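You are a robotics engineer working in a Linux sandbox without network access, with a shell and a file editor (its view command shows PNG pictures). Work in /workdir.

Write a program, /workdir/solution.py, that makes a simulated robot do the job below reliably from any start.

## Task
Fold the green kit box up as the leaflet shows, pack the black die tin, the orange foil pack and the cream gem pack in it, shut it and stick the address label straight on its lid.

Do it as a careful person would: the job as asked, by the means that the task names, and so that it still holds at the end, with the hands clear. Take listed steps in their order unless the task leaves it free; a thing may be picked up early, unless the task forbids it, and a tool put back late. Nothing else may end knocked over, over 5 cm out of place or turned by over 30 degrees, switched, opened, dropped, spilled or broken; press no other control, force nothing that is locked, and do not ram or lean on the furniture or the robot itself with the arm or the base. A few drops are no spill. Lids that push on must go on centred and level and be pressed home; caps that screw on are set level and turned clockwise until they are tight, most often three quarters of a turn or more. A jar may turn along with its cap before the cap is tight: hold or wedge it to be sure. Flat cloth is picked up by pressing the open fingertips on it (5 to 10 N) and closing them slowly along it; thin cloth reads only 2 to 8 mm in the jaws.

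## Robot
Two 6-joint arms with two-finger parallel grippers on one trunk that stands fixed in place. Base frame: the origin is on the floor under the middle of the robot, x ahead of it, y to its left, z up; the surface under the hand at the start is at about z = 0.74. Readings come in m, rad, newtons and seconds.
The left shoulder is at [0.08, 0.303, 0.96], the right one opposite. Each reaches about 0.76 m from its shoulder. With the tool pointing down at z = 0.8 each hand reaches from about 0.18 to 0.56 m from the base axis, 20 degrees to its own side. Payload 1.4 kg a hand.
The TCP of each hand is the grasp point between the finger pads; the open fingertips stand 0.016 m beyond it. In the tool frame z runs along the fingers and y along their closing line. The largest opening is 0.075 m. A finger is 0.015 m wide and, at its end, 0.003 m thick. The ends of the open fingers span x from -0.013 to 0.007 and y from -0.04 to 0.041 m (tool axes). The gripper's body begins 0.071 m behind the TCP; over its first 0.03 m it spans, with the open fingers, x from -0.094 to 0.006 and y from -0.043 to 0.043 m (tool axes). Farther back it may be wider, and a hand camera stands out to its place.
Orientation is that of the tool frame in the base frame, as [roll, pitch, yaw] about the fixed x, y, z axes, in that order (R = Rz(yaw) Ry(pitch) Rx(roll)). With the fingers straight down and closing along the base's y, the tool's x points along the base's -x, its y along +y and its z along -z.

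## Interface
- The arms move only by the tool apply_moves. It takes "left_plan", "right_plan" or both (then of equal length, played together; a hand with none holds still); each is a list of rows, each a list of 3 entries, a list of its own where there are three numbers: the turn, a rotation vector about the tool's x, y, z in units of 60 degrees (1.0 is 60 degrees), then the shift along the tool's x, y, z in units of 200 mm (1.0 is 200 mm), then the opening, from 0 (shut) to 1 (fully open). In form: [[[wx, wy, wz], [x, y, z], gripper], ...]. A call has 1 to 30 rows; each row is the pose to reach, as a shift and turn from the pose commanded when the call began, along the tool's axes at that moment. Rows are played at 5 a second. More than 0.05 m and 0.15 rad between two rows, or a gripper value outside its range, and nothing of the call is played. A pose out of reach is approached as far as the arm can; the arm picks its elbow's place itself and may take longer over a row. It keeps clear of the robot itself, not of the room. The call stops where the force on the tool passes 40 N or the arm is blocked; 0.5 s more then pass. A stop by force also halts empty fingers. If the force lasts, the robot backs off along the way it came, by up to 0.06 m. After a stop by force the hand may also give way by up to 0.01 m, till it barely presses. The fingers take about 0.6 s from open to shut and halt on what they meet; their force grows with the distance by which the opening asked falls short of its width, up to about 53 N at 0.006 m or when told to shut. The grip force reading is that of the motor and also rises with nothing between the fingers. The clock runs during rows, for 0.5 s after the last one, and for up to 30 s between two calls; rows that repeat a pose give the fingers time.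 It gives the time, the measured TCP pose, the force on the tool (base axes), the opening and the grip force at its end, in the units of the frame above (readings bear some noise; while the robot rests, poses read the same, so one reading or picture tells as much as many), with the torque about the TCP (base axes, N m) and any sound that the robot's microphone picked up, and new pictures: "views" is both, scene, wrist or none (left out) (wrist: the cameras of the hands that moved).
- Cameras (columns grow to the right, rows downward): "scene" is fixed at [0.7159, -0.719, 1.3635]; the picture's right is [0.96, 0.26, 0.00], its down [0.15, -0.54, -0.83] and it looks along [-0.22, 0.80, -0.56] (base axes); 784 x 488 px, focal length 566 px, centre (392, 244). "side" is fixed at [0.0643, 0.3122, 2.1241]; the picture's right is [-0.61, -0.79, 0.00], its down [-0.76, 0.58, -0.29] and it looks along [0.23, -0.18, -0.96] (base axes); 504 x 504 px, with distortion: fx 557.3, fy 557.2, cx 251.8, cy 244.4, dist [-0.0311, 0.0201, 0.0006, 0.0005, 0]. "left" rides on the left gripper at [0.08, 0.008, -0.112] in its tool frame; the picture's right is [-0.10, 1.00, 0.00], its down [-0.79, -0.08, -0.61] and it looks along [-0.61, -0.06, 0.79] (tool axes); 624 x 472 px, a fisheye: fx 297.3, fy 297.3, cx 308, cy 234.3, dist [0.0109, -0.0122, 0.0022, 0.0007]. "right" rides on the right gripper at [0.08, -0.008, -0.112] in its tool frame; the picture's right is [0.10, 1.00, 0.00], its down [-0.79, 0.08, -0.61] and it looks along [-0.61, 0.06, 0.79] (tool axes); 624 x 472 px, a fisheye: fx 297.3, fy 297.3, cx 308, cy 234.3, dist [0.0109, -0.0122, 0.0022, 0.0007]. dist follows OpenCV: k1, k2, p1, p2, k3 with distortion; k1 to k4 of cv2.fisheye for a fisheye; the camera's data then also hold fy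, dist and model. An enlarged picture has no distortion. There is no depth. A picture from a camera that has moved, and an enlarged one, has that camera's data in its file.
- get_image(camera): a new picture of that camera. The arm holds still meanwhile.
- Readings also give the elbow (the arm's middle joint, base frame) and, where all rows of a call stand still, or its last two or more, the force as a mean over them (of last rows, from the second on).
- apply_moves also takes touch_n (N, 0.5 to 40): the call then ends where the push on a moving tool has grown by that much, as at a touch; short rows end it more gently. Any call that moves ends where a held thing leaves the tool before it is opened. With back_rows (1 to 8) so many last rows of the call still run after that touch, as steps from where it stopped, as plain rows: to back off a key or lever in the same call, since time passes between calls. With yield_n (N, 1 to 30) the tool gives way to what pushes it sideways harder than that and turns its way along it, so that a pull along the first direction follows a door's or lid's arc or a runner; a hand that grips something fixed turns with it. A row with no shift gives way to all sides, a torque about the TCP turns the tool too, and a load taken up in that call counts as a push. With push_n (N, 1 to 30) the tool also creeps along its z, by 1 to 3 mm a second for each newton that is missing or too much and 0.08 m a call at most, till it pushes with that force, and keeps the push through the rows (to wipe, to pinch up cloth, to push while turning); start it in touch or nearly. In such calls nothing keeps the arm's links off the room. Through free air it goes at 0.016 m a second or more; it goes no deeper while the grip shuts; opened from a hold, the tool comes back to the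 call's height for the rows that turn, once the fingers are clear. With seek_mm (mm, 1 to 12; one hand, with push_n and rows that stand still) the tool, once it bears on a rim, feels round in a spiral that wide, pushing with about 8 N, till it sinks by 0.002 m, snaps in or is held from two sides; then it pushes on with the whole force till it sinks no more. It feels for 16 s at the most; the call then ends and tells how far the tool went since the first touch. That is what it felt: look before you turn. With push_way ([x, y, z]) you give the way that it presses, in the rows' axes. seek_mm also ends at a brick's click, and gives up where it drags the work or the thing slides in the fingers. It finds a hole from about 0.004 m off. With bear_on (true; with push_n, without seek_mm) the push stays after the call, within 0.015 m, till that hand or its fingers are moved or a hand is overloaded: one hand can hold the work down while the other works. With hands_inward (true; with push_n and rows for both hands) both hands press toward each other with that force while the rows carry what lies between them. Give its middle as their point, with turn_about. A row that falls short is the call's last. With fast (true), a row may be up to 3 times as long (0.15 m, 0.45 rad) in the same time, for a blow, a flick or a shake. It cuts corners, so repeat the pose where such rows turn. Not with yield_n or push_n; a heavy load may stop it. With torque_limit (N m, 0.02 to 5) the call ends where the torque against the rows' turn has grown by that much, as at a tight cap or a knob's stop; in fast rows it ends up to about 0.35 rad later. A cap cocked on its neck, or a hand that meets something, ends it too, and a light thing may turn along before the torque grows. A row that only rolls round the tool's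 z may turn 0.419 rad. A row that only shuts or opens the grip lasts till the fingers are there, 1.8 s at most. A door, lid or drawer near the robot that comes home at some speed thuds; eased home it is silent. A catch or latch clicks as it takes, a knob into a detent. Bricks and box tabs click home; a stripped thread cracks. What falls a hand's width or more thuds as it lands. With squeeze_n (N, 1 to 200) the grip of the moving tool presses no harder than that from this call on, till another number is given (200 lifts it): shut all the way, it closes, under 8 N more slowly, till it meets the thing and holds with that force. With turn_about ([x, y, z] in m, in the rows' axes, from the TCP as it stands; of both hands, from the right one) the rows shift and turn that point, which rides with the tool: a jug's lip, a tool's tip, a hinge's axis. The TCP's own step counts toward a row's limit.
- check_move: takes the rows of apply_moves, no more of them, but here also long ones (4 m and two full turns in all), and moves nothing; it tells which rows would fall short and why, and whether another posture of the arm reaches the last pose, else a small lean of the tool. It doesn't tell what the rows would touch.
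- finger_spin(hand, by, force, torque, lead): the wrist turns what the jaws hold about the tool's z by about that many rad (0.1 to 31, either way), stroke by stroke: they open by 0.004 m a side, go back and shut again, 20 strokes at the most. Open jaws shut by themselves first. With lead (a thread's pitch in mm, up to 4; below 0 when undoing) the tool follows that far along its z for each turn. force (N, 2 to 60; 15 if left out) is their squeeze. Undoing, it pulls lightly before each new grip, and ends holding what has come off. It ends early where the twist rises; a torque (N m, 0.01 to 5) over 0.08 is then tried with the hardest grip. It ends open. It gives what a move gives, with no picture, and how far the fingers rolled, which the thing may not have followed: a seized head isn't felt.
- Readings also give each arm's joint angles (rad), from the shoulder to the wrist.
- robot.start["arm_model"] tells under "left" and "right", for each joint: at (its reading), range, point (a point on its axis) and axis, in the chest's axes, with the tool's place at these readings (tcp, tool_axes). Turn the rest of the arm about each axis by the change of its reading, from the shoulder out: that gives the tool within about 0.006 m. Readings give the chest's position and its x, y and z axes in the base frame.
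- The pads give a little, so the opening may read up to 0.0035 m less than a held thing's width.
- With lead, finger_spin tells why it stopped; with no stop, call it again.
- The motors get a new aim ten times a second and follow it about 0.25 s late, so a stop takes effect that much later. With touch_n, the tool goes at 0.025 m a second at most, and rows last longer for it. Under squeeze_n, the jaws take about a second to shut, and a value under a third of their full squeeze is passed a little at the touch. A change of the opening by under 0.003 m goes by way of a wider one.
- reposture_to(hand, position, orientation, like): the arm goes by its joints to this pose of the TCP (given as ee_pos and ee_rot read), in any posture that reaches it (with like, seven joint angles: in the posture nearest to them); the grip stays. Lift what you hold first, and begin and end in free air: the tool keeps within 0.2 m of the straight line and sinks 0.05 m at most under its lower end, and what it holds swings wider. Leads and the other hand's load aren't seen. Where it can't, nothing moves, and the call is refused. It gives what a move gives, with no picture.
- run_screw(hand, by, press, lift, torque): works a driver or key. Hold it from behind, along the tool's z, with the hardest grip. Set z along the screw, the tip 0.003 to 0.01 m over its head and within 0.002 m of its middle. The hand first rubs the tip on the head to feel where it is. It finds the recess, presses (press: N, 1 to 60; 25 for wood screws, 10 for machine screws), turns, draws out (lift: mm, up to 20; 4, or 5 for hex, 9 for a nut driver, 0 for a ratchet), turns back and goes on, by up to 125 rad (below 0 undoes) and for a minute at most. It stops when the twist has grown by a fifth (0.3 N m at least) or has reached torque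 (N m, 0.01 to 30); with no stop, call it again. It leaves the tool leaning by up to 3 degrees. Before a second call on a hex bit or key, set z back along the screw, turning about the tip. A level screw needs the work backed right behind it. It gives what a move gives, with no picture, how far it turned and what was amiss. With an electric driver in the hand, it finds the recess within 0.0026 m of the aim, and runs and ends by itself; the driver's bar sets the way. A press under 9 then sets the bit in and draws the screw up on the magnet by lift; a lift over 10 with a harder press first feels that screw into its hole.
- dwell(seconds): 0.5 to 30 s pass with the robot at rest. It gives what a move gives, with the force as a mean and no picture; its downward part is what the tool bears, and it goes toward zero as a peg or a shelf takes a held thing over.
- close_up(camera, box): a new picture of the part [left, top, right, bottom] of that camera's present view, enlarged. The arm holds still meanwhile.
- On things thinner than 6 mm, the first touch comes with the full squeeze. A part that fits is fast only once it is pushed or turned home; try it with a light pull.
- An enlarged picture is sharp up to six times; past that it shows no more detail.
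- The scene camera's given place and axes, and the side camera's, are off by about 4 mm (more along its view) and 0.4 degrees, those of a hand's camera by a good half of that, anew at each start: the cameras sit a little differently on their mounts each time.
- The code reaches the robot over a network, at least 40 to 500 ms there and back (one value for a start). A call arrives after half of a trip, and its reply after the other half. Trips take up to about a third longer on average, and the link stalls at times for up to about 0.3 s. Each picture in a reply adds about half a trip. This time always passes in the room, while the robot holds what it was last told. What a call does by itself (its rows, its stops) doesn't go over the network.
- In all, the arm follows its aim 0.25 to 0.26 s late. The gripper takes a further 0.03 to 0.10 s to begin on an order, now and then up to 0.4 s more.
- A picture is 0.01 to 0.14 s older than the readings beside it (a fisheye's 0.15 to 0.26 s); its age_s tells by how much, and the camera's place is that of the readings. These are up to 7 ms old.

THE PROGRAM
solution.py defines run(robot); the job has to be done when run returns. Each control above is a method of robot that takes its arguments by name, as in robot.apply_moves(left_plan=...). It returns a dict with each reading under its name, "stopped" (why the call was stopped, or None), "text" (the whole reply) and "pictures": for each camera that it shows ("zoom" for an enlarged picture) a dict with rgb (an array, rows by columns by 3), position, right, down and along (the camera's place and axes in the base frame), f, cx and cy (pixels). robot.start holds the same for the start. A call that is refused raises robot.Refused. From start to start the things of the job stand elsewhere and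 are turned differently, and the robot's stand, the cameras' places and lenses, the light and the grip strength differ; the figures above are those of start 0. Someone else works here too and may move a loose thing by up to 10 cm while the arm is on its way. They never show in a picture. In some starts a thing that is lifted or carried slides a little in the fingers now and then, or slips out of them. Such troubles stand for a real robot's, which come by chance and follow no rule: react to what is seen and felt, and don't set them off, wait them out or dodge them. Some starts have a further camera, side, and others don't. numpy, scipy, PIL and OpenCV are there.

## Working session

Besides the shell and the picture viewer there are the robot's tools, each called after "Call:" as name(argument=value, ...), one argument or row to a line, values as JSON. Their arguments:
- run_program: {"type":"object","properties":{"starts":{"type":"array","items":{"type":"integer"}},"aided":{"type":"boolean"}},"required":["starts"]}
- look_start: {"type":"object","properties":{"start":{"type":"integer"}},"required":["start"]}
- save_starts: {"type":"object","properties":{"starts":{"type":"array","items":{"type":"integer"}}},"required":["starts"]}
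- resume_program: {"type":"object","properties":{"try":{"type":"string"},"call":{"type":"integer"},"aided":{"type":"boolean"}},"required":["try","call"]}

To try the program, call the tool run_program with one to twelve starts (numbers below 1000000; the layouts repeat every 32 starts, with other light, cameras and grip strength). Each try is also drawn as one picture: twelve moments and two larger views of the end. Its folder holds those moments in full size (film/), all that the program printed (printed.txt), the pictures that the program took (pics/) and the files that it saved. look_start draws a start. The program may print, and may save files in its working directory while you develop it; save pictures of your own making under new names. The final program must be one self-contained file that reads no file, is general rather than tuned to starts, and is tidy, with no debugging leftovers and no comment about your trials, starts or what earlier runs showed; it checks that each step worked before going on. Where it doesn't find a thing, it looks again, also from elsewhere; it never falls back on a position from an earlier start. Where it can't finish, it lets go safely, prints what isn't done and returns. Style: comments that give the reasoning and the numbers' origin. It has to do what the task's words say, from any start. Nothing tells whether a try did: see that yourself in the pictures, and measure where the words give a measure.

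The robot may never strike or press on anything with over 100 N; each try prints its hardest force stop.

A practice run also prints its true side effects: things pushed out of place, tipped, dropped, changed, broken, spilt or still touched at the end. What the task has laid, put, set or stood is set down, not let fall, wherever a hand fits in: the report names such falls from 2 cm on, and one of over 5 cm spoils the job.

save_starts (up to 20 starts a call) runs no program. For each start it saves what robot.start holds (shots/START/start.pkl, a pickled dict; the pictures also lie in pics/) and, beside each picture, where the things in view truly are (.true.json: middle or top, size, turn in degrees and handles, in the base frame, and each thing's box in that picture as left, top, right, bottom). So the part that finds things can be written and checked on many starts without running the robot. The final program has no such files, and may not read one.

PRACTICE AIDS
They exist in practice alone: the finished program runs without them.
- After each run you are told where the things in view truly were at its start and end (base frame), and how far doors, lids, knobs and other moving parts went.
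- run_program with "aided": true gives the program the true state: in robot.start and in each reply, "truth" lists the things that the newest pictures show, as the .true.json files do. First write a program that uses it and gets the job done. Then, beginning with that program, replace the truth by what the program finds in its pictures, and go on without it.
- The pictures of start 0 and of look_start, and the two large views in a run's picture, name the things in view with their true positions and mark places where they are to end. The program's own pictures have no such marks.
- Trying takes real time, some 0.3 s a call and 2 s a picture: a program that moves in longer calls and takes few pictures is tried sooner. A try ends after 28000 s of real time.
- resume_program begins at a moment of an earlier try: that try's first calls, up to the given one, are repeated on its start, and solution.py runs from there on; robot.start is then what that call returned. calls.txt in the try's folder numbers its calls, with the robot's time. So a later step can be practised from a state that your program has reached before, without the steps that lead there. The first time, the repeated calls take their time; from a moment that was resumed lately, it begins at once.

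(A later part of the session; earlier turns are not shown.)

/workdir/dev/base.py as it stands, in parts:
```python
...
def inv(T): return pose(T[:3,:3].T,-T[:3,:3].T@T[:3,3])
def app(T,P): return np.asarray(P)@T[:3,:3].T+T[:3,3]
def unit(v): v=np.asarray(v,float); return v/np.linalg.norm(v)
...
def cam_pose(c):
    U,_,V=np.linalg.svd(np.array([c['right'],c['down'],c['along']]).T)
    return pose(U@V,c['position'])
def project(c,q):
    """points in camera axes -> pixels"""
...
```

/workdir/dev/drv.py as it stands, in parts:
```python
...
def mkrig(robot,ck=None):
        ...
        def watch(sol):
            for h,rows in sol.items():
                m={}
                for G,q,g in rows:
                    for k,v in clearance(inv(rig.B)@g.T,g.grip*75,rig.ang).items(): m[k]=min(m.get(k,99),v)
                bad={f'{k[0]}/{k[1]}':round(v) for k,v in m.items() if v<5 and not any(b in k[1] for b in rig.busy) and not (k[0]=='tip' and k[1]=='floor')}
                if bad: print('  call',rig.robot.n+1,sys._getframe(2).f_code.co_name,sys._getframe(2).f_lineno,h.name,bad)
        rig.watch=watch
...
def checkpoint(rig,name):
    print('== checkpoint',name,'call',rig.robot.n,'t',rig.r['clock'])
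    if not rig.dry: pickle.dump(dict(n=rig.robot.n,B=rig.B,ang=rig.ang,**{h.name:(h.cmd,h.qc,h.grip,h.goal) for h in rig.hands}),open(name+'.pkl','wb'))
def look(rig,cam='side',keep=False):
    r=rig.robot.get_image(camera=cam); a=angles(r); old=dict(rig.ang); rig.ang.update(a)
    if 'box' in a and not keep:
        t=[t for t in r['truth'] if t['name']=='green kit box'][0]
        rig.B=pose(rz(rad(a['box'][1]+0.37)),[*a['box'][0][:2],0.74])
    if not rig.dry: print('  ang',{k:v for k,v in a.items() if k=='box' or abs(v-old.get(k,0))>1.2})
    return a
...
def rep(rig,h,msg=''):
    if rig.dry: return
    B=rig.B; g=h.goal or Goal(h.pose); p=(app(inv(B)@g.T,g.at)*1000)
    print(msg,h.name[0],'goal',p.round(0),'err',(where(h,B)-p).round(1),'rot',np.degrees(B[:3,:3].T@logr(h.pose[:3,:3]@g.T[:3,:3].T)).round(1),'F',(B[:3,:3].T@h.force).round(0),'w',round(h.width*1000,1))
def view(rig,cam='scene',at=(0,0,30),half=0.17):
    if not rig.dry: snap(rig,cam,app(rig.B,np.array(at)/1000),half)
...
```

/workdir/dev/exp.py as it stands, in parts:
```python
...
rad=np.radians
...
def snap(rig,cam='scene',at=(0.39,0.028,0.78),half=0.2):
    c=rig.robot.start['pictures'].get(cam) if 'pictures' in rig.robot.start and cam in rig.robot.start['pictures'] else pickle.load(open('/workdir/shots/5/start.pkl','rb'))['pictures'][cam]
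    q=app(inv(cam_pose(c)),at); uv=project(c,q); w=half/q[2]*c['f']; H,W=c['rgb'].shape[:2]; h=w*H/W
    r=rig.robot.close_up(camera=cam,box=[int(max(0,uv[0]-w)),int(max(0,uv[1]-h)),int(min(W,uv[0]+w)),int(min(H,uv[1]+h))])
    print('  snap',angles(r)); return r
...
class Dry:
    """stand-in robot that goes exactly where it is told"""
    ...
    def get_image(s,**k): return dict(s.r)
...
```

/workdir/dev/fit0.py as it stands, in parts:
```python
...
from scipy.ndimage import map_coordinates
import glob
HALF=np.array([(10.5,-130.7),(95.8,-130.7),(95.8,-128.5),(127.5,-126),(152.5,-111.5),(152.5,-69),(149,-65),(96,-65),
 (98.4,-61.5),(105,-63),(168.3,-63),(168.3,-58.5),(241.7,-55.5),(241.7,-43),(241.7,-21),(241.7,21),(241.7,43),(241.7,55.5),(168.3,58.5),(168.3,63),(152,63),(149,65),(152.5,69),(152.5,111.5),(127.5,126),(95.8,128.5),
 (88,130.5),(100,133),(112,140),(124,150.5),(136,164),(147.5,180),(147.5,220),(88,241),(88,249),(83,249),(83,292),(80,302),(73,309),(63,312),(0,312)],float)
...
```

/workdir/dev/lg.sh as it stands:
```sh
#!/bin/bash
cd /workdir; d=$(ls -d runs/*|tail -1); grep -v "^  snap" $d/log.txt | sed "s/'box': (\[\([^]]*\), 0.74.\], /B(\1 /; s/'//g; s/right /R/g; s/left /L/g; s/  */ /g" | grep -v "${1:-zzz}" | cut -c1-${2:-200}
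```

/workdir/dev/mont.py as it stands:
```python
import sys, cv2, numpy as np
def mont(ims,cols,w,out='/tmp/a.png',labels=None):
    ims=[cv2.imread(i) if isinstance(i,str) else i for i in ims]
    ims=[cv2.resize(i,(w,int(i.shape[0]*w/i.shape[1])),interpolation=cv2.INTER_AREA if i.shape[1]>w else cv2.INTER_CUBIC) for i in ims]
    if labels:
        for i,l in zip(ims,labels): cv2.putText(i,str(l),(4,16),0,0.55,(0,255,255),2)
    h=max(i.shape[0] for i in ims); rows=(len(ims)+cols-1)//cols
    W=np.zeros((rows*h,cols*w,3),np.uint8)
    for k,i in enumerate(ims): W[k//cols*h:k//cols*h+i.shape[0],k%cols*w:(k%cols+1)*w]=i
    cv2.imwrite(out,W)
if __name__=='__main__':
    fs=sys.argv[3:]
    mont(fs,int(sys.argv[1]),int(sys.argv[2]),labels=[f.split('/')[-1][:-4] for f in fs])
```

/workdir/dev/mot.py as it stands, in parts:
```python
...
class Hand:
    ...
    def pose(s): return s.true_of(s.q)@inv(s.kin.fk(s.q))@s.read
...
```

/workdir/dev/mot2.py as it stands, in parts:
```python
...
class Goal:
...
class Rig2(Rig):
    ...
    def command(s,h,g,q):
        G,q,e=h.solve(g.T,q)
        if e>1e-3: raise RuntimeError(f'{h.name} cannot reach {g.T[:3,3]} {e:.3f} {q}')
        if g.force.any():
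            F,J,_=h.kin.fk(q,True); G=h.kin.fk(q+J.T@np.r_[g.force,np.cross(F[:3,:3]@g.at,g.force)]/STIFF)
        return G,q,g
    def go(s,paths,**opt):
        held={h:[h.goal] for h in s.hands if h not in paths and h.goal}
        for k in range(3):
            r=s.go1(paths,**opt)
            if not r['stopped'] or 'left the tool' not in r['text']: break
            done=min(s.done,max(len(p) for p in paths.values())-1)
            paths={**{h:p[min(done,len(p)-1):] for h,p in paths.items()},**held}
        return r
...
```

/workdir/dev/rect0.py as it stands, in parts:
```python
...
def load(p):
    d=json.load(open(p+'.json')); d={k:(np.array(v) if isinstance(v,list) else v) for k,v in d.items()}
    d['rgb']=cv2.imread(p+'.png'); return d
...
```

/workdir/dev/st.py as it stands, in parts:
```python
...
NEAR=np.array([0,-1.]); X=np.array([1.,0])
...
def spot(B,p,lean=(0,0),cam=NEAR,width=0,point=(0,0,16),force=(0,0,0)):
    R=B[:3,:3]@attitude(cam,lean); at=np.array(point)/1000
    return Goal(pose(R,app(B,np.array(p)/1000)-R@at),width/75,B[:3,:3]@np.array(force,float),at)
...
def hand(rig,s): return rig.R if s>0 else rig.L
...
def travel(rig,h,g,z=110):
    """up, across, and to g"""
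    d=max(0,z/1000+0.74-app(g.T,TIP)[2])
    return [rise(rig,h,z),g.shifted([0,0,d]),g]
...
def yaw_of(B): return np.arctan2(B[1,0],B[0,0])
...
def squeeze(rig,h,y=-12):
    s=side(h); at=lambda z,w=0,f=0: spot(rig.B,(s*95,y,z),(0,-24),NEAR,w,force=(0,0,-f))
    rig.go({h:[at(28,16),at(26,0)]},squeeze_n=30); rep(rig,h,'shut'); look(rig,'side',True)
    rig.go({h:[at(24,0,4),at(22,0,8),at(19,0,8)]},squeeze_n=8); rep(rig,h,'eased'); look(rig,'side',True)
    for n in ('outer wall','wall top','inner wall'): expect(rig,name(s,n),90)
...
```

```bash
cd /workdir
cat >> dev/st.py <<'E'
GOODS={'black die tin':((95,52,16),(-26,-16),0,8),'cream gem pack':((44,60,16),(50,-15),90,11),'orange foil pack':((110,34,18),(-16,35),0,-20)}
def reachable(rig,h,gs):
    q=h.qc
    try:
        for g in gs: q=rig.command(h,g,q)[1]
    except RuntimeError: return False
    return (np.minimum(q-h.kin.lim[:,0],h.kin.lim[:,1]-q)>0.03).all()
def find_good(rig,n):
    r=rig.robot.get_image(camera='side'); t=[t for t in r['truth'] or pickle.load(open('/workdir/shots/5/start.pkl','rb'))['truth'] if t['name']==n][0]
    return pose(rz(rad(t['yaw'])),[*t['centre'][:2],t['foot_top_z'][0]])
def pack(rig,n):
    h=rig.L; (l,w,t),(x,y),turn,lean=GOODS[n]; G=find_good(rig,n)@pose(rz(rad(turn))); B=rig.B; pitch=22
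    def grasp(G,z,width,roll=0): return spot(G,(-8,0,z),(-pitch,roll),-X,width,(6,0,16))
    for flip in (0,np.pi):
        F=G@pose(rz(flip))
        if reachable(rig,h,[grasp(F,60,75),grasp(F,3,75)]): break
    rig.go({h:travel(rig,h,grasp(F,40,min(75,w+22)))+[grasp(F,3,min(75,w+22))]}); rep(rig,h,'at')
    rig.go({h:[grasp(F,3,0)]},squeeze_n=20); rep(rig,h,'gripped')
    def there(z,dx=0,k=1,width=0):
        a=rad(lean*k); P=B@pose(rv([-a,0,0]),np.array([x+dx,y*k+(1-k)*y*0.3,3+z+abs(np.sin(a))*w/2])/1000)
        return grasp(P,3,width)
    rig.go({h:[grasp(F,110,0),there(105,-230-x,0),there(100,0,0),there(55,0,0.5),there(12)]}); rep(rig,h,'over')
    rig.go({h:[there(0)]},step=0.005); rep(rig,h,'down')
    rig.go({h:[there(0,width=w+5)]},squeeze_n=200); rep(rig,h,'open')
    rig.go({h:[there(25,width=w+5),there(60,0,0.5,w+5),there(100,0,0,w+5),there(105,-230-x,0,w+5)]}); look(rig)
    if not rig.dry:
        P=inv(rig.B)@find_good(rig,n); print(n,P[:3,3]*1000,np.degrees(yaw_of(P)))
E
cat > solution.py <<'E'
import sys
sys.path.insert(0,'/workdir/dev')
from st import *
def run(robot):
    rig=mkrig(robot,'/workdir/runs/039_start5/tray.pkl')
    for n in GOODS: pack(rig,n)
    checkpoint(rig,'packed'); view(rig,'side')
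if __name__=='__main__': run(Dry())
E
sed -i 's/sys._getframe(2).f_code.co_name,sys._getframe(2).f_lineno/sys._getframe(3).f_code.co_name,sys._getframe(3).f_lineno/' dev/drv.py
python solution.py | cut -c1-200
```

```text
Traceback (most recent call last):
  File "/workdir/solution.py", line 8, in <module>
    if __name__=='__main__': run(Dry())
                             ~~~^^^^^^^
  File "/workdir/solution.py", line 6, in run
    for n in GOODS: pack(rig,n)
                    ~~~~^^^^^^^
  File "/workdir/dev/st.py", line 189, in pack
    h=rig.L; (l,w,t),(x,y),turn,lean=GOODS[n]; G=find_good(rig,n)@pose(rz(rad(turn))); B=rig.B; pitch=22
                                                 ~~~~~~~~~^^^^^^^
  File "/workdir/dev/st.py", line 186, in find_good
    r=rig.robot.get_image(camera='side'); t=[t for t in r['truth'] or pickle.load(open('/workdir/shots/5/start.pkl','rb'))['truth'] if t['name']==n][0]
                                                                      ~~~~~~~~~~~~~~~~~~~~~~~~~~~~~~~~~~~~~~~~~~~~~~~~~~~~^^^^^^^^^
KeyError: 'truth'
```

```bash
cd /workdir; python - <<'E'
s=open('dev/st.py').read()
s=s.replace("""t=[t for t in r['truth'] or pickle.load(open('/workdir/shots/5/start.pkl','rb'))['truth'] if t['name']==n][0]""","""t=[t for t in r['truth']+TRUE5 if t['name']==n][0]""")
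s=s.replace("def find_good","import glob\nTRUE5=sum([(lambda d: d if isinstance(d,list) else d['things'])(json.load(open(f))) for f in glob.glob('/workdir/shots/5/pics/*.true.json')],[])\ndef find_good")
open('dev/st.py','w').write(s)
E
python solution.py | cut -c1-200
```

```text
== checkpoint packed call 196 t 0.0
```

Call:
resume_program(
  try="039_start5",
  call=172,
  aided=true,
)

```text
start 5: the program ran to its end; ended at 406 s after 28 calls; force stops 0; side effects: none; picture: runs/040_start5/film.png
truly, at the start (base frame, m): green kit box middle [0.387, 0.028, 0.741], turned -84.0 degrees; black die tin middle [0.506, 0.355, 0.757], turned -84.0 degrees; green kit box inside top [0.391, 0.028, 0.743], turned -84.0 degrees; orange foil pack middle [0.411, 0.351, 0.758], turned -87.0 degrees; cream gem pack middle [0.321, 0.347, 0.757], turned -91.0 degrees; address label middle [0.447, -0.397, 0.815], turned -86.0 degrees; label feeder middle [0.485, -0.394, 0.777], turned -86.0 degrees; green kit box left inner wall middle [0.365, 0.235, 0.741], turned to 0.0 degrees (shut 90.0, open 0.0); green kit box left wall top middle [0.369, 0.198, 0.741], turned to 0.0 degrees (shut 90.0, open 0.0); green kit box left outer wall middle [0.373, 0.16, 0.741], turned to 0.0 degrees (shut 90.0, open 0.0); green kit box left front ear middle [0.28, 0.14, 0.741], turned to -0.0 degrees (shut 90.0, open 0.0); kit goods board middle [0.411, 0.351, 0.744], turned -87.0 degrees; green kit box left back ear middle [0.469, 0.16, 0.741], turned to 0.0 degrees (shut 90.0, open 0.0); green kit box right inner wall middle [0.409, -0.179, 0.741], turned to 0.0 degrees (shut 90.0, open 0.0); green kit box front wall middle [0.292, 0.018, 0.741], turned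 to 0.0 degrees (shut 90.0, open 0.0); green kit box right wall top middle [0.405, -0.142, 0.741], turned to 0.0 degrees (shut 90.0, open 0.0)
truly, at the end (base frame, m): green kit box middle [0.401, -0.005, 0.741], turned -85.0 degrees; black die tin middle [0.382, 0.023, 0.751], turned -86.0 degrees; green kit box inside top [0.405, -0.004, 0.743], turned -85.0 degrees; orange foil pack middle [0.441, 0.018, 0.752], turned -84.0 degrees; cream gem pack middle [0.382, -0.05, 0.751], turned -174.0 degrees; address label middle [0.447, -0.397, 0.815], turned -86.0 degrees; green kit box right wall top middle [0.41, -0.099, 0.811], turned to 90.2 degrees (shut 90.0, open 0.0); green kit box left lid wing middle [0.465, 0.115, 0.87], turned to 0.3 degrees (shut 90.0, open 0.0); green kit box right lid wing middle [0.486, -0.11, 0.87], turned to 0.3 degrees (shut 90.0, open 0.0); green kit box right front ear middle [0.376, -0.102, 0.775], turned to 89.5 degrees (shut 90.0, open 0.0); green kit box right outer wall middle [0.41, -0.103, 0.776], turned to 89.6 degrees (shut 90.0, open 0.0); green kit box left wall top middle [0.392, 0.09, 0.811], turned to 89.9 degrees (shut 90.0, open 0.0); green kit box right inner wall middle [0.41, -0.096, 0.776], turned to 89.2 degrees (shut 90.0, open 0.0); green kit box left outer wall middle [0.392, 0.094, 0.776], turned to 89.6 degrees (shut 90.0, open 0.0); green kit box right back ear middle [0.447, -0.096, 0.777], turned to 89.5 degrees (shut 90.0, open 0.0); green kit box left back ear middle [0.429, 0.094, 0.777], turned to 89.5 degrees (shut 90.0, open 0.0)
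truly, parts that move: green kit box left inner wall turns from 90 (shut) to 0 (open) degrees: 0 at the start, 0 to 99.7 on the way, 89.5 at the end; green kit box left wall top turns from 90 (shut) to 0 (open) degrees: 0 at the start, 0 to 91 on the way, 89.9 at the end; green kit box left outer wall turns from 90 (shut) to 0 (open) degrees: 0 at the start, 0 to 90.4 on the way, 89.6 at the end; green kit box left front ear turns from 90 (shut) to 0 (open) degrees: -0 at the start, -0 to 90 on the way, 89.5 at the end; green kit box left back ear turns from 90 (shut) to 0 (open) degrees: 0 at the start, 0 to 90 on the way, 89.5 at the end; green kit box right inner wall turns from 90 (shut) to 0 (open) degrees: 0 at the start, 0 to 89.2 on the way, 89.2 at the end; green kit box front wall turns from 90 (shut) to 0 (open) degrees: 0 at the start, 0 to 89.6 on the way, 89.4 at the end; green kit box right wall top turns from 90 (shut) to 0 (open) degrees: 0 at the start, 0 to 90.4 on the way, 90.2 at the end
```

```bash
cd /workdir; dev/lg.sh '^roll\|gap' 500;  d=$(ls -d runs/*|tail -1); python dev/mont.py 1 600 $(ls $d/pics/*zoom.png | tail -1)
```

```text
at l goal [-358. 111. 14.] err [ 1.3 0.3 -0.7] rot [-0.1 0.2 0.2] F [ 1. -4. 2.] w 74.1
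gripped l goal [-358. 111. 14.] err [ 1.6 1. -0.8] rot [0.1 0.3 0. ] F [-1. 1. 2.] w 51.7
over l goal [-28. -15. 24.] err [-2. -0.5 4.3] rot [0.2 0.2 0.3] F [-0. -0. 1.] w 51.7
down l goal [-28. -15. 12.] err [-1.7 1.9 2.4] rot [0.3 0.2 0.4] F [ 0. -1. 1.] w 51.7
open l goal [-28. -15. 12.] err [-0.8 3.1 2.3] rot [0.3 0.1 0.1] F [-1. -4. 0.] w 56.8
 ang {B(0.388, 0.001 -90.0, 0)}
black die tin [-30.064 -9.8061 3. ] -0.36999999999999894
at l goal [-346. -67. 14.] err [ 0.5 2.5 -0.3] rot [ 0.1 -0.1 -0.3] F [0. 0. 2.] w 74.5
gripped l goal [-346. -67. 14.] err [-0.2 2.8 -0.7] rot [ 0.1 -0.2 0. ] F [0. 1. 2.] w 58.9
over l goal [ 48. -14. 26.] err [0.2 3.2 0.4] rot [0.6 0.3 0.5] F [-3. -5. 1.] w 58.9
down l goal [ 48. -14. 14.] err [-0.2 2.1 2.2] rot [0.4 0.2 0.2] F [-1. 0. 3.] w 58.9
open l goal [ 48. -14. 14.] err [-0.1 2. 1.8] rot [0.3 0.1 0.2] F [-2. -1. 3.] w 64.9
 ang {B(0.398, -0.005 -84.0, 0)}
cream gem pack [ 42.8361 -21.8877 3. ] -90.36999999999999
at l goal [-355. 53. 14.] err [0.6 1. 1.6] rot [0. 0.1 0.1] F [-0. 0. 1.] w 55.7
gripped l goal [-355. 53. 14.] err [0.3 1.1 0.9] rot [ 0.1 0.1 -0. ] F [ 1. -3. 1.] w 33.1
over l goal [-18. 33. 26.] err [-1.8 -0.3 3.5] rot [-0.5 -0.1 0.3] F [-0. -0. 1.] w 33.1
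down l goal [-18. 33. 14.] err [1.4 4.5 5. ] rot [ 0.8 -0.5 0.4] F [-3. -1. 4.] w 33.1
open l goal [-18. 33. 14.] err [2.5 6.8 6.4] rot [ 1.5 -0.7 0.5] F [-0. 0. 2.] w 39.1
 ang {B(0.401, -0.005 -85.0, 0)}
orange foil pack [-19.1556 41.9769 3. ] 0.6299999999999999
== checkpoint packed call 199 t 404.1
```

View /tmp/a.png

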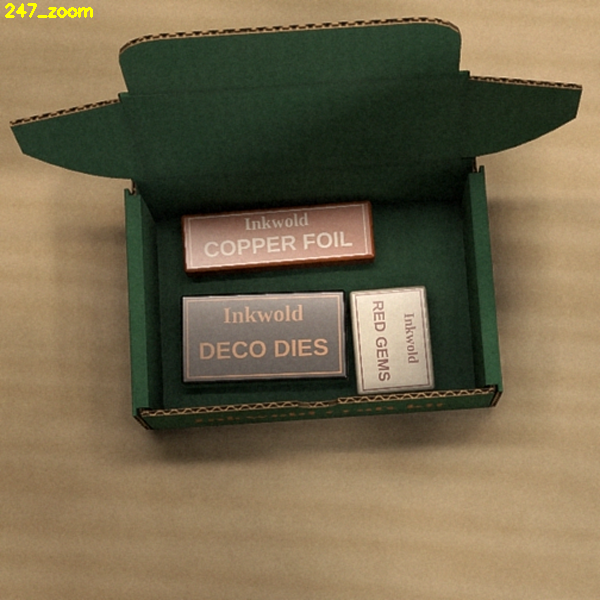

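```bash
cd /workdir; cat > solution.py <<'E'
import sys
sys.path.insert(0,'/workdir/dev')
from st import *
def run(robot):
    rig=mkrig(robot); h=rig.R
    c=rig.robot.start['pictures']['scene']; p=np.array([0.36,-0.2,0.9]); v=unit(p+[0,0,.1]-c['position']); out=[]
    for k,(w,x) in enumerate(((65,-v),(0,-v),(65,np.cross(v,[0,0,1.])*-1))):
        z=unit(np.array([0,0,-1.])+v*v[2]); T=pose(ori(z,x),p)
        try: rig.go({h:[Goal(T,w/75)]})
        except RuntimeError as e: print(e); continue
        if not rig.dry:
            r=snap(rig,'scene',app(T,[0,0,-.11]),0.27); out.append((r['pictures']['zoom'],h.pose,w))
    pickle.dump(out,open('hand.pkl','wb'))
if __name__=='__main__': run(Dry())
E
python solution.py | cut -c1-200; rm hand.pkl
```

```text
right cannot reach [ 0.3328 -0.2893  0.9238] 0.016 [ 0.0984  0.6157  1.4059  1.5359  1.664  -0.0475]
right cannot reach [ 0.3328 -0.2893  0.9238] 0.016 [ 0.0984  0.6157  1.4059  1.5359  1.664  -0.0475]
right cannot reach [ 0.3335 -0.2868  0.9232] 0.012 [0.0826 0.5492 1.4676 1.5359 1.8341 0.851 ]
```

Call:
run_program(
  starts=[5],
  aided=true,
)

```text
start 5: the program ran to its end; ended at 0 s after 0 calls; force stops 0; side effects: none; picture: runs/041_start5/film.png
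truly, at the start (base frame, m): green kit box middle [0.387, 0.028, 0.741], turned -84.0 degrees; black die tin middle [0.506, 0.355, 0.757], turned -84.0 degrees; green kit box inside top [0.391, 0.028, 0.743], turned -84.0 degrees; orange foil pack middle [0.411, 0.351, 0.758], turned -87.0 degrees; cream gem pack middle [0.321, 0.347, 0.757], turned -91.0 degrees; address label middle [0.447, -0.397, 0.815], turned -86.0 degrees; label feeder middle [0.485, -0.394, 0.777], turned -86.0 degrees; green kit box left inner wall middle [0.365, 0.235, 0.741], turned to 0.0 degrees (shut 90.0, open 0.0); green kit box left wall top middle [0.369, 0.198, 0.741], turned to 0.0 degrees (shut 90.0, open 0.0); green kit box left outer wall middle [0.373, 0.16, 0.741], turned to 0.0 degrees (shut 90.0, open 0.0); green kit box left front ear middle [0.28, 0.14, 0.741], turned to -0.0 degrees (shut 90.0, open 0.0); kit goods board middle [0.411, 0.351, 0.744], turned -87.0 degrees; green kit box left back ear middle [0.469, 0.16, 0.741], turned to 0.0 degrees (shut 90.0, open 0.0); green kit box right inner wall middle [0.409, -0.179, 0.741], turned to 0.0 degrees (shut 90.0, open 0.0); green kit box front wall middle [0.292, 0.018, 0.741], turned to 0.0 degrees (shut 90.0, open 0.0); green kit box right wall top middle [0.405, -0.142, 0.741], turned to 0.0 degrees (shut 90.0, open 0.0)
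truly, at the end (base frame, m): green kit box middle [0.387, 0.028, 0.741], turned -84.0 degrees; black die tin middle [0.506, 0.355, 0.757], turned -84.0 degrees; green kit box inside top [0.391, 0.028, 0.743], turned -84.0 degrees; orange foil pack middle [0.411, 0.351, 0.758], turned -87.0 degrees; cream gem pack middle [0.321, 0.347, 0.757], turned -91.0 degrees; address label middle [0.447, -0.397, 0.815], turned -86.0 degrees; label feeder middle [0.485, -0.394, 0.777], turned -86.0 degrees; green kit box left inner wall middle [0.365, 0.235, 0.741], turned to 0.0 degrees (shut 90.0, open 0.0); green kit box left wall top middle [0.369, 0.198, 0.741], turned to 0.0 degrees (shut 90.0, open 0.0); green kit box left outer wall middle [0.373, 0.16, 0.741], turned to 0.0 degrees (shut 90.0, open 0.0); green kit box left front ear middle [0.28, 0.14, 0.741], turned to -0.0 degrees (shut 90.0, open 0.0); kit goods board middle [0.411, 0.351, 0.744], turned -87.0 degrees; green kit box left back ear middle [0.469, 0.16, 0.741], turned to 0.0 degrees (shut 90.0, open 0.0); green kit box right inner wall middle [0.409, -0.179, 0.741], turned to 0.0 degrees (shut 90.0, open 0.0); green kit box front wall middle [0.292, 0.018, 0.741], turned to 0.0 degrees (shut 90.0, open 0.0); green kit box right wall top middle [0.405, -0.142, 0.741], turned to 0.0 degrees (shut 90.0, open 0.0)
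truly, parts that move: green kit box left inner wall turns from 90 (shut) to 0 (open) degrees: 0 at the start, 0 to 0 on the way, 0 at the end; green kit box left wall top turns from 90 (shut) to 0 (open) degrees: 0 at the start, 0 to 0 on the way, 0 at the end; green kit box left outer wall turns from 90 (shut) to 0 (open) degrees: 0 at the start, 0 to 0 on the way, 0 at the end; green kit box left front ear turns from 90 (shut) to 0 (open) degrees: -0 at the start, -0 to -0 on the way, -0 at the end; green kit box left back ear turns from 90 (shut) to 0 (open) degrees: 0 at the start, 0 to 0 on the way, 0 at the end; green kit box right inner wall turns from 90 (shut) to 0 (open) degrees: 0 at the start, 0 to 0 on the way, 0 at the end; green kit box front wall turns from 90 (shut) to 0 (open) degrees: 0 at the start, 0 to 0 on the way, 0 at the end; green kit box right wall top turns from 90 (shut) to 0 (open) degrees: 0 at the start, 0 to 0 on the way, 0 at the end
```

```bash
cd /workdir; cat > /tmp/h.py <<'E'
import sys,glob; sys.path.insert(0,'/workdir/dev')
from base import *
d=sorted(glob.glob('/workdir/runs/*'))[-1]; ims=[]
for k,(c,T,w) in enumerate(pickle.load(open(d+'/hand.pkl','rb'))):
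    u,z=np.meshgrid(np.arange(-130,130,.5),np.arange(-300,30,.5))
    P=np.stack([u*0-44,u,z],-1) if k<2 else np.stack([u,u*0,z],-1)
    uv=project(c,app(inv(cam_pose(c))@T,P/1000)).astype(np.float32)
    im=cv2.remap(np.ascontiguousarray(c['rgb'][...,::-1]),uv[...,0],uv[...,1],1); im=(255*(im/255.)**0.55).astype(np.uint8)
    for a in range(-100,101,50): cv2.line(im,((a+130)*2,0),((a+130)*2,660),(0,255,255),1)
    for a in range(-300,1,50): cv2.line(im,(0,(a+300)*2),(520,(a+300)*2),(0,255,255),1)
    ims.append(im)
cv2.imwrite('/tmp/a.png',np.hstack(ims))
E
python /tmp/h.py
```

```text
Traceback (most recent call last):
  File "/tmp/h.py", line 12, in <module>
    cv2.imwrite('/tmp/a.png',np.hstack(ims))
                             ~~~~~~~~~^^^^^
ValueError: need at least one array to concatenate
```

View /tmp/a.png

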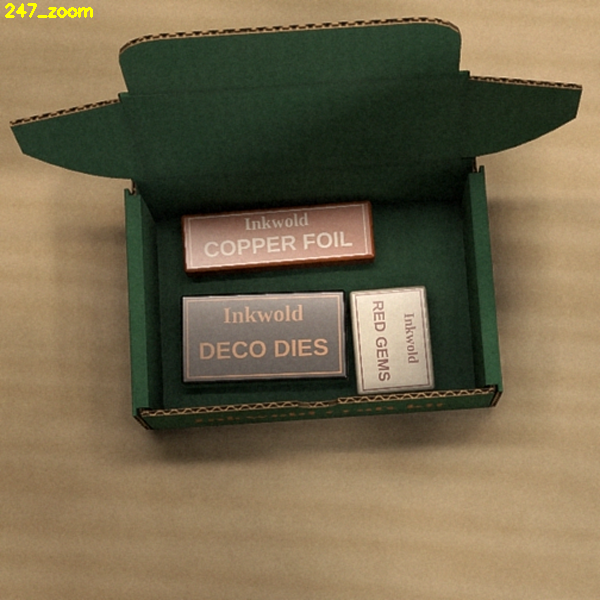

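```bash
cd /workdir; python - <<'E'
s=open('solution.py').read()
s=s.replace("z=unit(np.array([0,0,-1.])+v*v[2]); T=pose(ori(z,x),p)","T=pose(ori([0,0,-1.],x),p)").replace("p=np.array([0.36,-0.2,0.9])","p=np.array([0.40,-0.12,0.93])")
open('solution.py','w').write(s)
E
python solution.py | cut -c1-200; rm hand.pkl
```

```text
(no output)
```

Call:
run_program(
  starts=[5],
  aided=true,
)

```text
start 5: the program ran to its end; ended at 10 s after 6 calls; force stops 0; side effects: none; picture: runs/042_start5/film.png
truly, at the start (base frame, m): green kit box middle [0.387, 0.028, 0.741], turned -84.0 degrees; black die tin middle [0.506, 0.355, 0.757], turned -84.0 degrees; green kit box inside top [0.391, 0.028, 0.743], turned -84.0 degrees; orange foil pack middle [0.411, 0.351, 0.758], turned -87.0 degrees; cream gem pack middle [0.321, 0.347, 0.757], turned -91.0 degrees; address label middle [0.447, -0.397, 0.815], turned -86.0 degrees; label feeder middle [0.485, -0.394, 0.777], turned -86.0 degrees; green kit box left inner wall middle [0.365, 0.235, 0.741], turned to 0.0 degrees (shut 90.0, open 0.0); green kit box left wall top middle [0.369, 0.198, 0.741], turned to 0.0 degrees (shut 90.0, open 0.0); green kit box left outer wall middle [0.373, 0.16, 0.741], turned to 0.0 degrees (shut 90.0, open 0.0); green kit box left front ear middle [0.28, 0.14, 0.741], turned to -0.0 degrees (shut 90.0, open 0.0); kit goods board middle [0.411, 0.351, 0.744], turned -87.0 degrees; green kit box left back ear middle [0.469, 0.16, 0.741], turned to 0.0 degrees (shut 90.0, open 0.0); green kit box right inner wall middle [0.409, -0.179, 0.741], turned to 0.0 degrees (shut 90.0, open 0.0); green kit box front wall middle [0.292, 0.018, 0.741], turned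 to 0.0 degrees (shut 90.0, open 0.0); green kit box right wall top middle [0.405, -0.142, 0.741], turned to 0.0 degrees (shut 90.0, open 0.0)
truly, at the end (base frame, m): green kit box middle [0.387, 0.028, 0.741], turned -84.0 degrees; black die tin middle [0.506, 0.355, 0.757], turned -84.0 degrees; green kit box inside top [0.391, 0.028, 0.743], turned -84.0 degrees; orange foil pack middle [0.411, 0.351, 0.758], turned -87.0 degrees; cream gem pack middle [0.321, 0.347, 0.757], turned -91.0 degrees; address label middle [0.447, -0.397, 0.815], turned -86.0 degrees; green kit box right outer wall middle [0.401, -0.104, 0.741], turned to 0.0 degrees (shut 90.0, open 0.0); green kit box right wall top middle [0.405, -0.142, 0.741], turned to 0.0 degrees (shut 90.0, open 0.0); green kit box right inner wall middle [0.409, -0.179, 0.741], turned to 0.0 degrees (shut 90.0, open 0.0); green kit box right front ear middle [0.306, -0.104, 0.741], turned to -0.0 degrees (shut 90.0, open 0.0); green kit box right back ear middle [0.494, -0.084, 0.741], turned to 0.0 degrees (shut 90.0, open 0.0); green kit box front wall middle [0.292, 0.018, 0.741], turned to 0.0 degrees (shut 90.0, open 0.0); green kit box back wall middle [0.483, 0.038, 0.741], turned to -0.0 degrees (shut 90.0, open 0.0); green kit box right lid wing middle [0.589, -0.064, 0.741], turned to 0.0 degrees (shut 90.0, open 0.0); green kit box left inner wall middle [0.365, 0.235, 0.741], turned to 0.0 degrees (shut 90.0, open 0.0); green kit box left wall top middle [0.369, 0.198, 0.741], turned to 0.0 degrees (shut 90.0, open 0.0)
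truly, parts that move: green kit box left inner wall turns from 90 (shut) to 0 (open) degrees: 0 at the start, 0 to 0 on the way, 0 at the end; green kit box left wall top turns from 90 (shut) to 0 (open) degrees: 0 at the start, 0 to 0 on the way, 0 at the end; green kit box left outer wall turns from 90 (shut) to 0 (open) degrees: 0 at the start, 0 to 0 on the way, 0 at the end; green kit box left front ear turns from 90 (shut) to 0 (open) degrees: -0 at the start, -0 to -0 on the way, -0 at the end; green kit box left back ear turns from 90 (shut) to 0 (open) degrees: 0 at the start, 0 to 0 on the way, 0 at the end; green kit box right inner wall turns from 90 (shut) to 0 (open) degrees: 0 at the start, 0 to 0 on the way, 0 at the end; green kit box front wall turns from 90 (shut) to 0 (open) degrees: 0 at the start, 0 to 0 on the way, 0 at the end; green kit box right wall top turns from 90 (shut) to 0 (open) degrees: 0 at the start, 0 to 0 on the way, 0 at the end
```

```bash
cd /workdir; python /tmp/h.py
```

```text
(no output)
```

View /tmp/a.png

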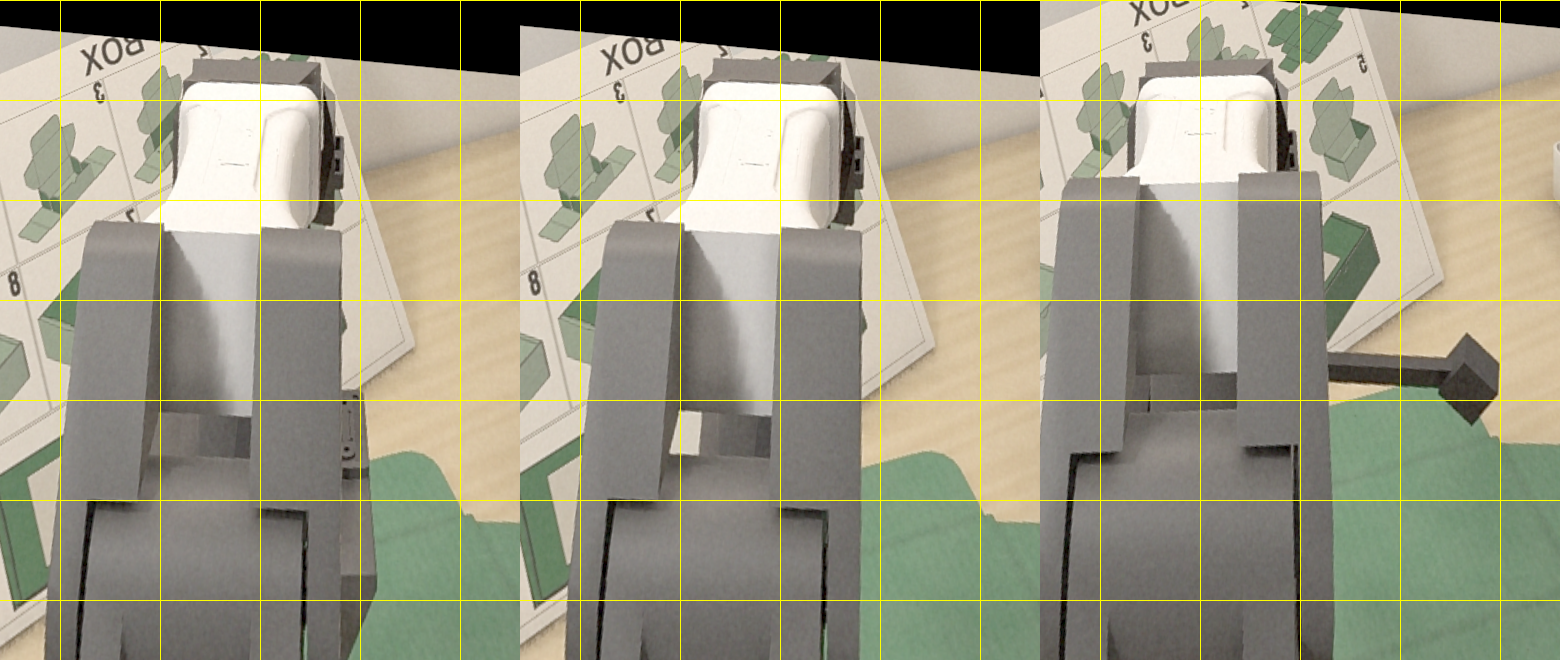

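```bash
cd /workdir; cat > solution.py <<'E'
import sys
sys.path.insert(0,'/workdir/dev')
from st import *
def run(robot):
    rig=mkrig(robot); h=rig.L; W=pose(rz(-np.pi/2),[0.38,0,0.74]); out=[]
    rig.go({rig.R:[spot(W,(120,0,160),(45,0),X)]})
    for k,(w,x) in enumerate(((65,-X),(0,-X),(65,NEAR))):
        rig.go({h:[spot(W,(-200,0,90),(0,0),x,w,(-44,0,16))]},hold=2)
        if not rig.dry:
            r=rig.robot.close_up(camera='right',box=[160,20,460,320]); out.append((r['pictures']['zoom'],h.pose,w,rig.R.pose@inv(rig.R.read)))
    pickle.dump(out,open('hand.pkl','wb'))
if __name__=='__main__': run(Dry())
E
python solution.py | cut -c1-200; rm hand.pkl; sed -i 's/(c,T,w) in/(c,T,w,D) in/; s/inv(cam_pose(c))@T/inv(D@cam_pose(c))@T/; s/np.stack(\[u,u\*0,z\]/np.stack([u-44,u*0,z]/' /tmp/h.py
```

```text
(no output)
```

Call:
run_program(
  starts=[5],
  aided=true,
)

```text
start 5: the program ran to its end; ended at 16 s after 7 calls; force stops 0; side effects: none; picture: runs/043_start5/film.png
truly, at the start (base frame, m): green kit box middle [0.387, 0.028, 0.741], turned -84.0 degrees; black die tin middle [0.506, 0.355, 0.757], turned -84.0 degrees; green kit box inside top [0.391, 0.028, 0.743], turned -84.0 degrees; orange foil pack middle [0.411, 0.351, 0.758], turned -87.0 degrees; cream gem pack middle [0.321, 0.347, 0.757], turned -91.0 degrees; address label middle [0.447, -0.397, 0.815], turned -86.0 degrees; label feeder middle [0.485, -0.394, 0.777], turned -86.0 degrees; green kit box left inner wall middle [0.365, 0.235, 0.741], turned to 0.0 degrees (shut 90.0, open 0.0); green kit box left wall top middle [0.369, 0.198, 0.741], turned to 0.0 degrees (shut 90.0, open 0.0); green kit box left outer wall middle [0.373, 0.16, 0.741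], turned to 0.0 degrees (shut 90.0, open 0.0); green kit box left front ear middle [0.28, 0.14, 0.741], turned to -0.0 degrees (shut 90.0, open 0.0); kit goods board middle [0.411, 0.351, 0.744], turned -87.0 degrees; green kit box left back ear middle [0.469, 0.16, 0.741], turned to 0.0 degrees (shut 90.0, open 0.0); green kit box right inner wall middle [0.409, -0.179, 0.741], turned to 0.0 degrees (shut 90.0, open 0.0); green kit box front wall middle [0.292, 0.018, 0.741], turned to 0.0 degrees (shut 90.0, open 0.0); green kit box right wall top middle [0.405, -0.142, 0.741], turned to 0.0 degrees (shut 90.0, open 0.0)
truly, at the end (base frame, m): green kit box middle [0.387, 0.028, 0.741], turned -84.0 degrees; black die tin middle [0.506, 0.355, 0.757], turned -84.0 degrees; green kit box inside top [0.391, 0.028, 0.743], turned -84.0 degrees; orange foil pack middle [0.411, 0.351, 0.758], turned -87.0 degrees; cream gem pack middle [0.321, 0.347, 0.757], turned -91.0 degrees; address label middle [0.447, -0.397, 0.815], turned -86.0 degrees; green kit box left wall top middle [0.369, 0.198, 0.741], turned to 0.0 degrees (shut 90.0, open 0.0); green kit box left inner wall middle [0.365, 0.235, 0.741], turned to 0.0 degrees (shut 90.0, open 0.0); green kit box left outer wall middle [0.373, 0.16, 0.741], turned to 0.0 degrees (shut 90.0, open 0.0); green kit box left front ear middle [0.28, 0.14, 0.741], turned to -0.0 degrees (shut 90.0, open 0.0); green kit box left back ear middle [0.469, 0.16, 0.741], turned to 0.0 degrees (shut 90.0, open 0.0); green kit box right wall top middle [0.405, -0.142, 0.741], turned to 0.0 degrees (shut 90.0, open 0.0); green kit box right outer wall middle [0.401, -0.104, 0.741], turned to 0.0 degrees (shut 90.0, open 0.0);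 green kit box right inner wall middle [0.409, -0.179, 0.741], turned to 0.0 degrees (shut 90.0, open 0.0); green kit box right front ear middle [0.306, -0.104, 0.741], turned to -0.0 degrees (shut 90.0, open 0.0); kit goods board middle [0.411, 0.351, 0.744], turned -87.0 degrees
truly, parts that move: green kit box left inner wall turns from 90 (shut) to 0 (open) degrees: 0 at the start, 0 to 0 on the way, 0 at the end; green kit box left wall top turns from 90 (shut) to 0 (open) degrees: 0 at the start, 0 to 0 on the way, 0 at the end; green kit box left outer wall turns from 90 (shut) to 0 (open) degrees: 0 at the start, 0 to 0 on the way, 0 at the end; green kit box left front ear turns from 90 (shut) to 0 (open) degrees: -0 at the start, -0 to -0 on the way, -0 at the end; green kit box left back ear turns from 90 (shut) to 0 (open) degrees: 0 at the start, 0 to 0 on the way, 0 at the end; green kit box right inner wall turns from 90 (shut) to 0 (open) degrees: 0 at the start, 0 to 0 on the way, 0 at the end; green kit box front wall turns from 90 (shut) to 0 (open) degrees: 0 at the start, 0 to 0 on the way, 0 at the end; green kit box right wall top turns from 90 (shut) to 0 (open) degrees: 0 at the start, 0 to 0 on the way, 0 at the end
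```

```bash
cd /workdir; python /tmp/h.py
```

```text
(no output)
```

View /tmp/a.png

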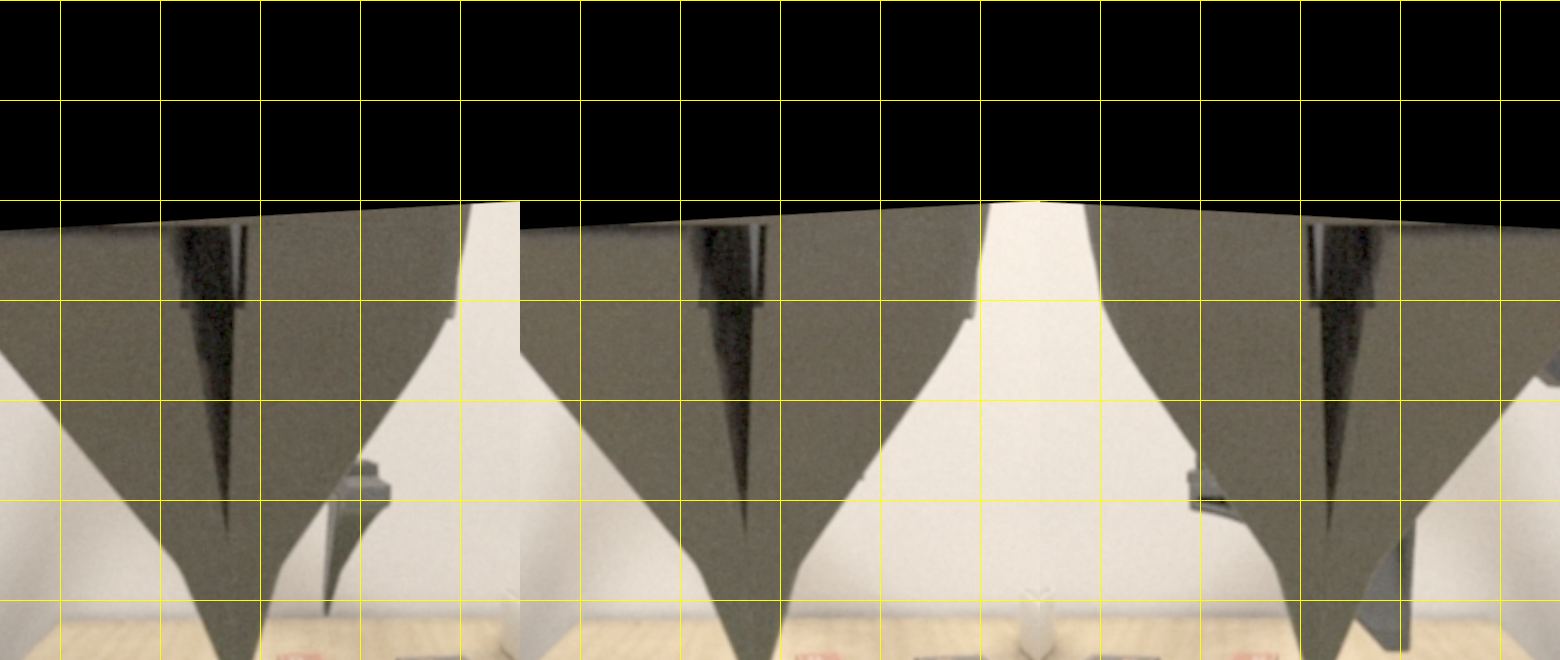

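```bash
cd /workdir; sed -i 's/spot(W,(120,0,160),(45,0),X)/spot(W,(110,0,290),(70,0),X,75)/; s/box=\[160,20,460,320\]/box=[180,0,440,240]/' solution.py; python solution.py | cut -c1-200; rm hand.pkl
```

```text
(no output)
```

Call:
run_program(
  starts=[5],
  aided=true,
)

```text
start 5: the program ran to its end; ended at 16 s after 7 calls; force stops 0; side effects: none; picture: runs/044_start5/film.png
truly, at the start (base frame, m): green kit box middle [0.387, 0.028, 0.741], turned -84.0 degrees; black die tin middle [0.506, 0.355, 0.757], turned -84.0 degrees; green kit box inside top [0.391, 0.028, 0.743], turned -84.0 degrees; orange foil pack middle [0.411, 0.351, 0.758], turned -87.0 degrees; cream gem pack middle [0.321, 0.347, 0.757], turned -91.0 degrees; address label middle [0.447, -0.397, 0.815], turned -86.0 degrees; label feeder middle [0.485, -0.394, 0.777], turned -86.0 degrees; green kit box left inner wall middle [0.365, 0.235, 0.741], turned to 0.0 degrees (shut 90.0, open 0.0); green kit box left wall top middle [0.369, 0.198, 0.741], turned to 0.0 degrees (shut 90.0, open 0.0); green kit box left outer wall middle [0.373, 0.16, 0.741], turned to 0.0 degrees (shut 90.0, open 0.0); green kit box left front ear middle [0.28, 0.14, 0.741], turned to -0.0 degrees (shut 90.0, open 0.0); kit goods board middle [0.411, 0.351, 0.744], turned -87.0 degrees; green kit box left back ear middle [0.469, 0.16, 0.741], turned to 0.0 degrees (shut 90.0, open 0.0); green kit box right inner wall middle [0.409, -0.179, 0.741], turned to 0.0 degrees (shut 90.0, open 0.0); green kit box front wall middle [0.292, 0.018, 0.741], turned to 0.0 degrees (shut 90.0, open 0.0); green kit box right wall top middle [0.405, -0.142, 0.741], turned to 0.0 degrees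 (shut 90.0, open 0.0)
truly, at the end (base frame, m): green kit box middle [0.387, 0.028, 0.741], turned -84.0 degrees; black die tin middle [0.506, 0.355, 0.757], turned -84.0 degrees; green kit box inside top [0.391, 0.028, 0.743], turned -84.0 degrees; orange foil pack middle [0.411, 0.351, 0.758], turned -87.0 degrees; cream gem pack middle [0.321, 0.347, 0.757], turned -91.0 degrees; address label middle [0.447, -0.397, 0.815], turned -86.0 degrees; green kit box left wall top middle [0.369, 0.198, 0.741], turned to 0.0 degrees (shut 90.0, open 0.0); green kit box left inner wall middle [0.365, 0.235, 0.741], turned to 0.0 degrees (shut 90.0, open 0.0); green kit box left outer wall middle [0.373, 0.16, 0.741], turned to 0.0 degrees (shut 90.0, open 0.0); green kit box left front ear middle [0.28, 0.14, 0.741], turned to -0.0 degrees (shut 90.0, open 0.0); green kit box left back ear middle [0.469, 0.16, 0.741], turned to 0.0 degrees (shut 90.0, open 0.0); kit goods board middle [0.411, 0.351, 0.744], turned -87.0 degrees; green kit box front wall middle [0.292, 0.018, 0.741], turned to 0.0 degrees (shut 90.0, open 0.0); green kit box back wall middle [0.483, 0.038, 0.741], turned to -0.0 degrees (shut 90.0, open 0.0); green kit box left lid wing middle [0.565, 0.16, 0.741], turned to 0.0 degrees (shut 90.0, open 0.0); green kit box right wall top middle [0.405, -0.142, 0.741], turned to 0.0 degrees (shut 90.0, open 0.0)
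truly, parts that move: green kit box left inner wall turns from 90 (shut) to 0 (open) degrees: 0 at the start, 0 to 0 on the way, 0 at the end; green kit box left wall top turns from 90 (shut) to 0 (open) degrees: 0 at the start, 0 to 0 on the way, 0 at the end; green kit box left outer wall turns from 90 (shut) to 0 (open) degrees: 0 at the start, 0 to 0 on the way, 0 at the end; green kit box left front ear turns from 90 (shut) to 0 (open) degrees: -0 at the start, -0 to -0 on the way, -0 at the end; green kit box left back ear turns from 90 (shut) to 0 (open) degrees: 0 at the start, 0 to 0 on the way, 0 at the end; green kit box right inner wall turns from 90 (shut) to 0 (open) degrees: 0 at the start, 0 to 0 on the way, 0 at the end; green kit box front wall turns from 90 (shut) to 0 (open) degrees: 0 at the start, 0 to 0 on the way, 0 at the end; green kit box right wall top turns from 90 (shut) to 0 (open) degrees: 0 at the start, 0 to 0 on the way, 0 at the end
```

```bash
cd /workdir; python /tmp/h.py
```

```text
(no output)
```

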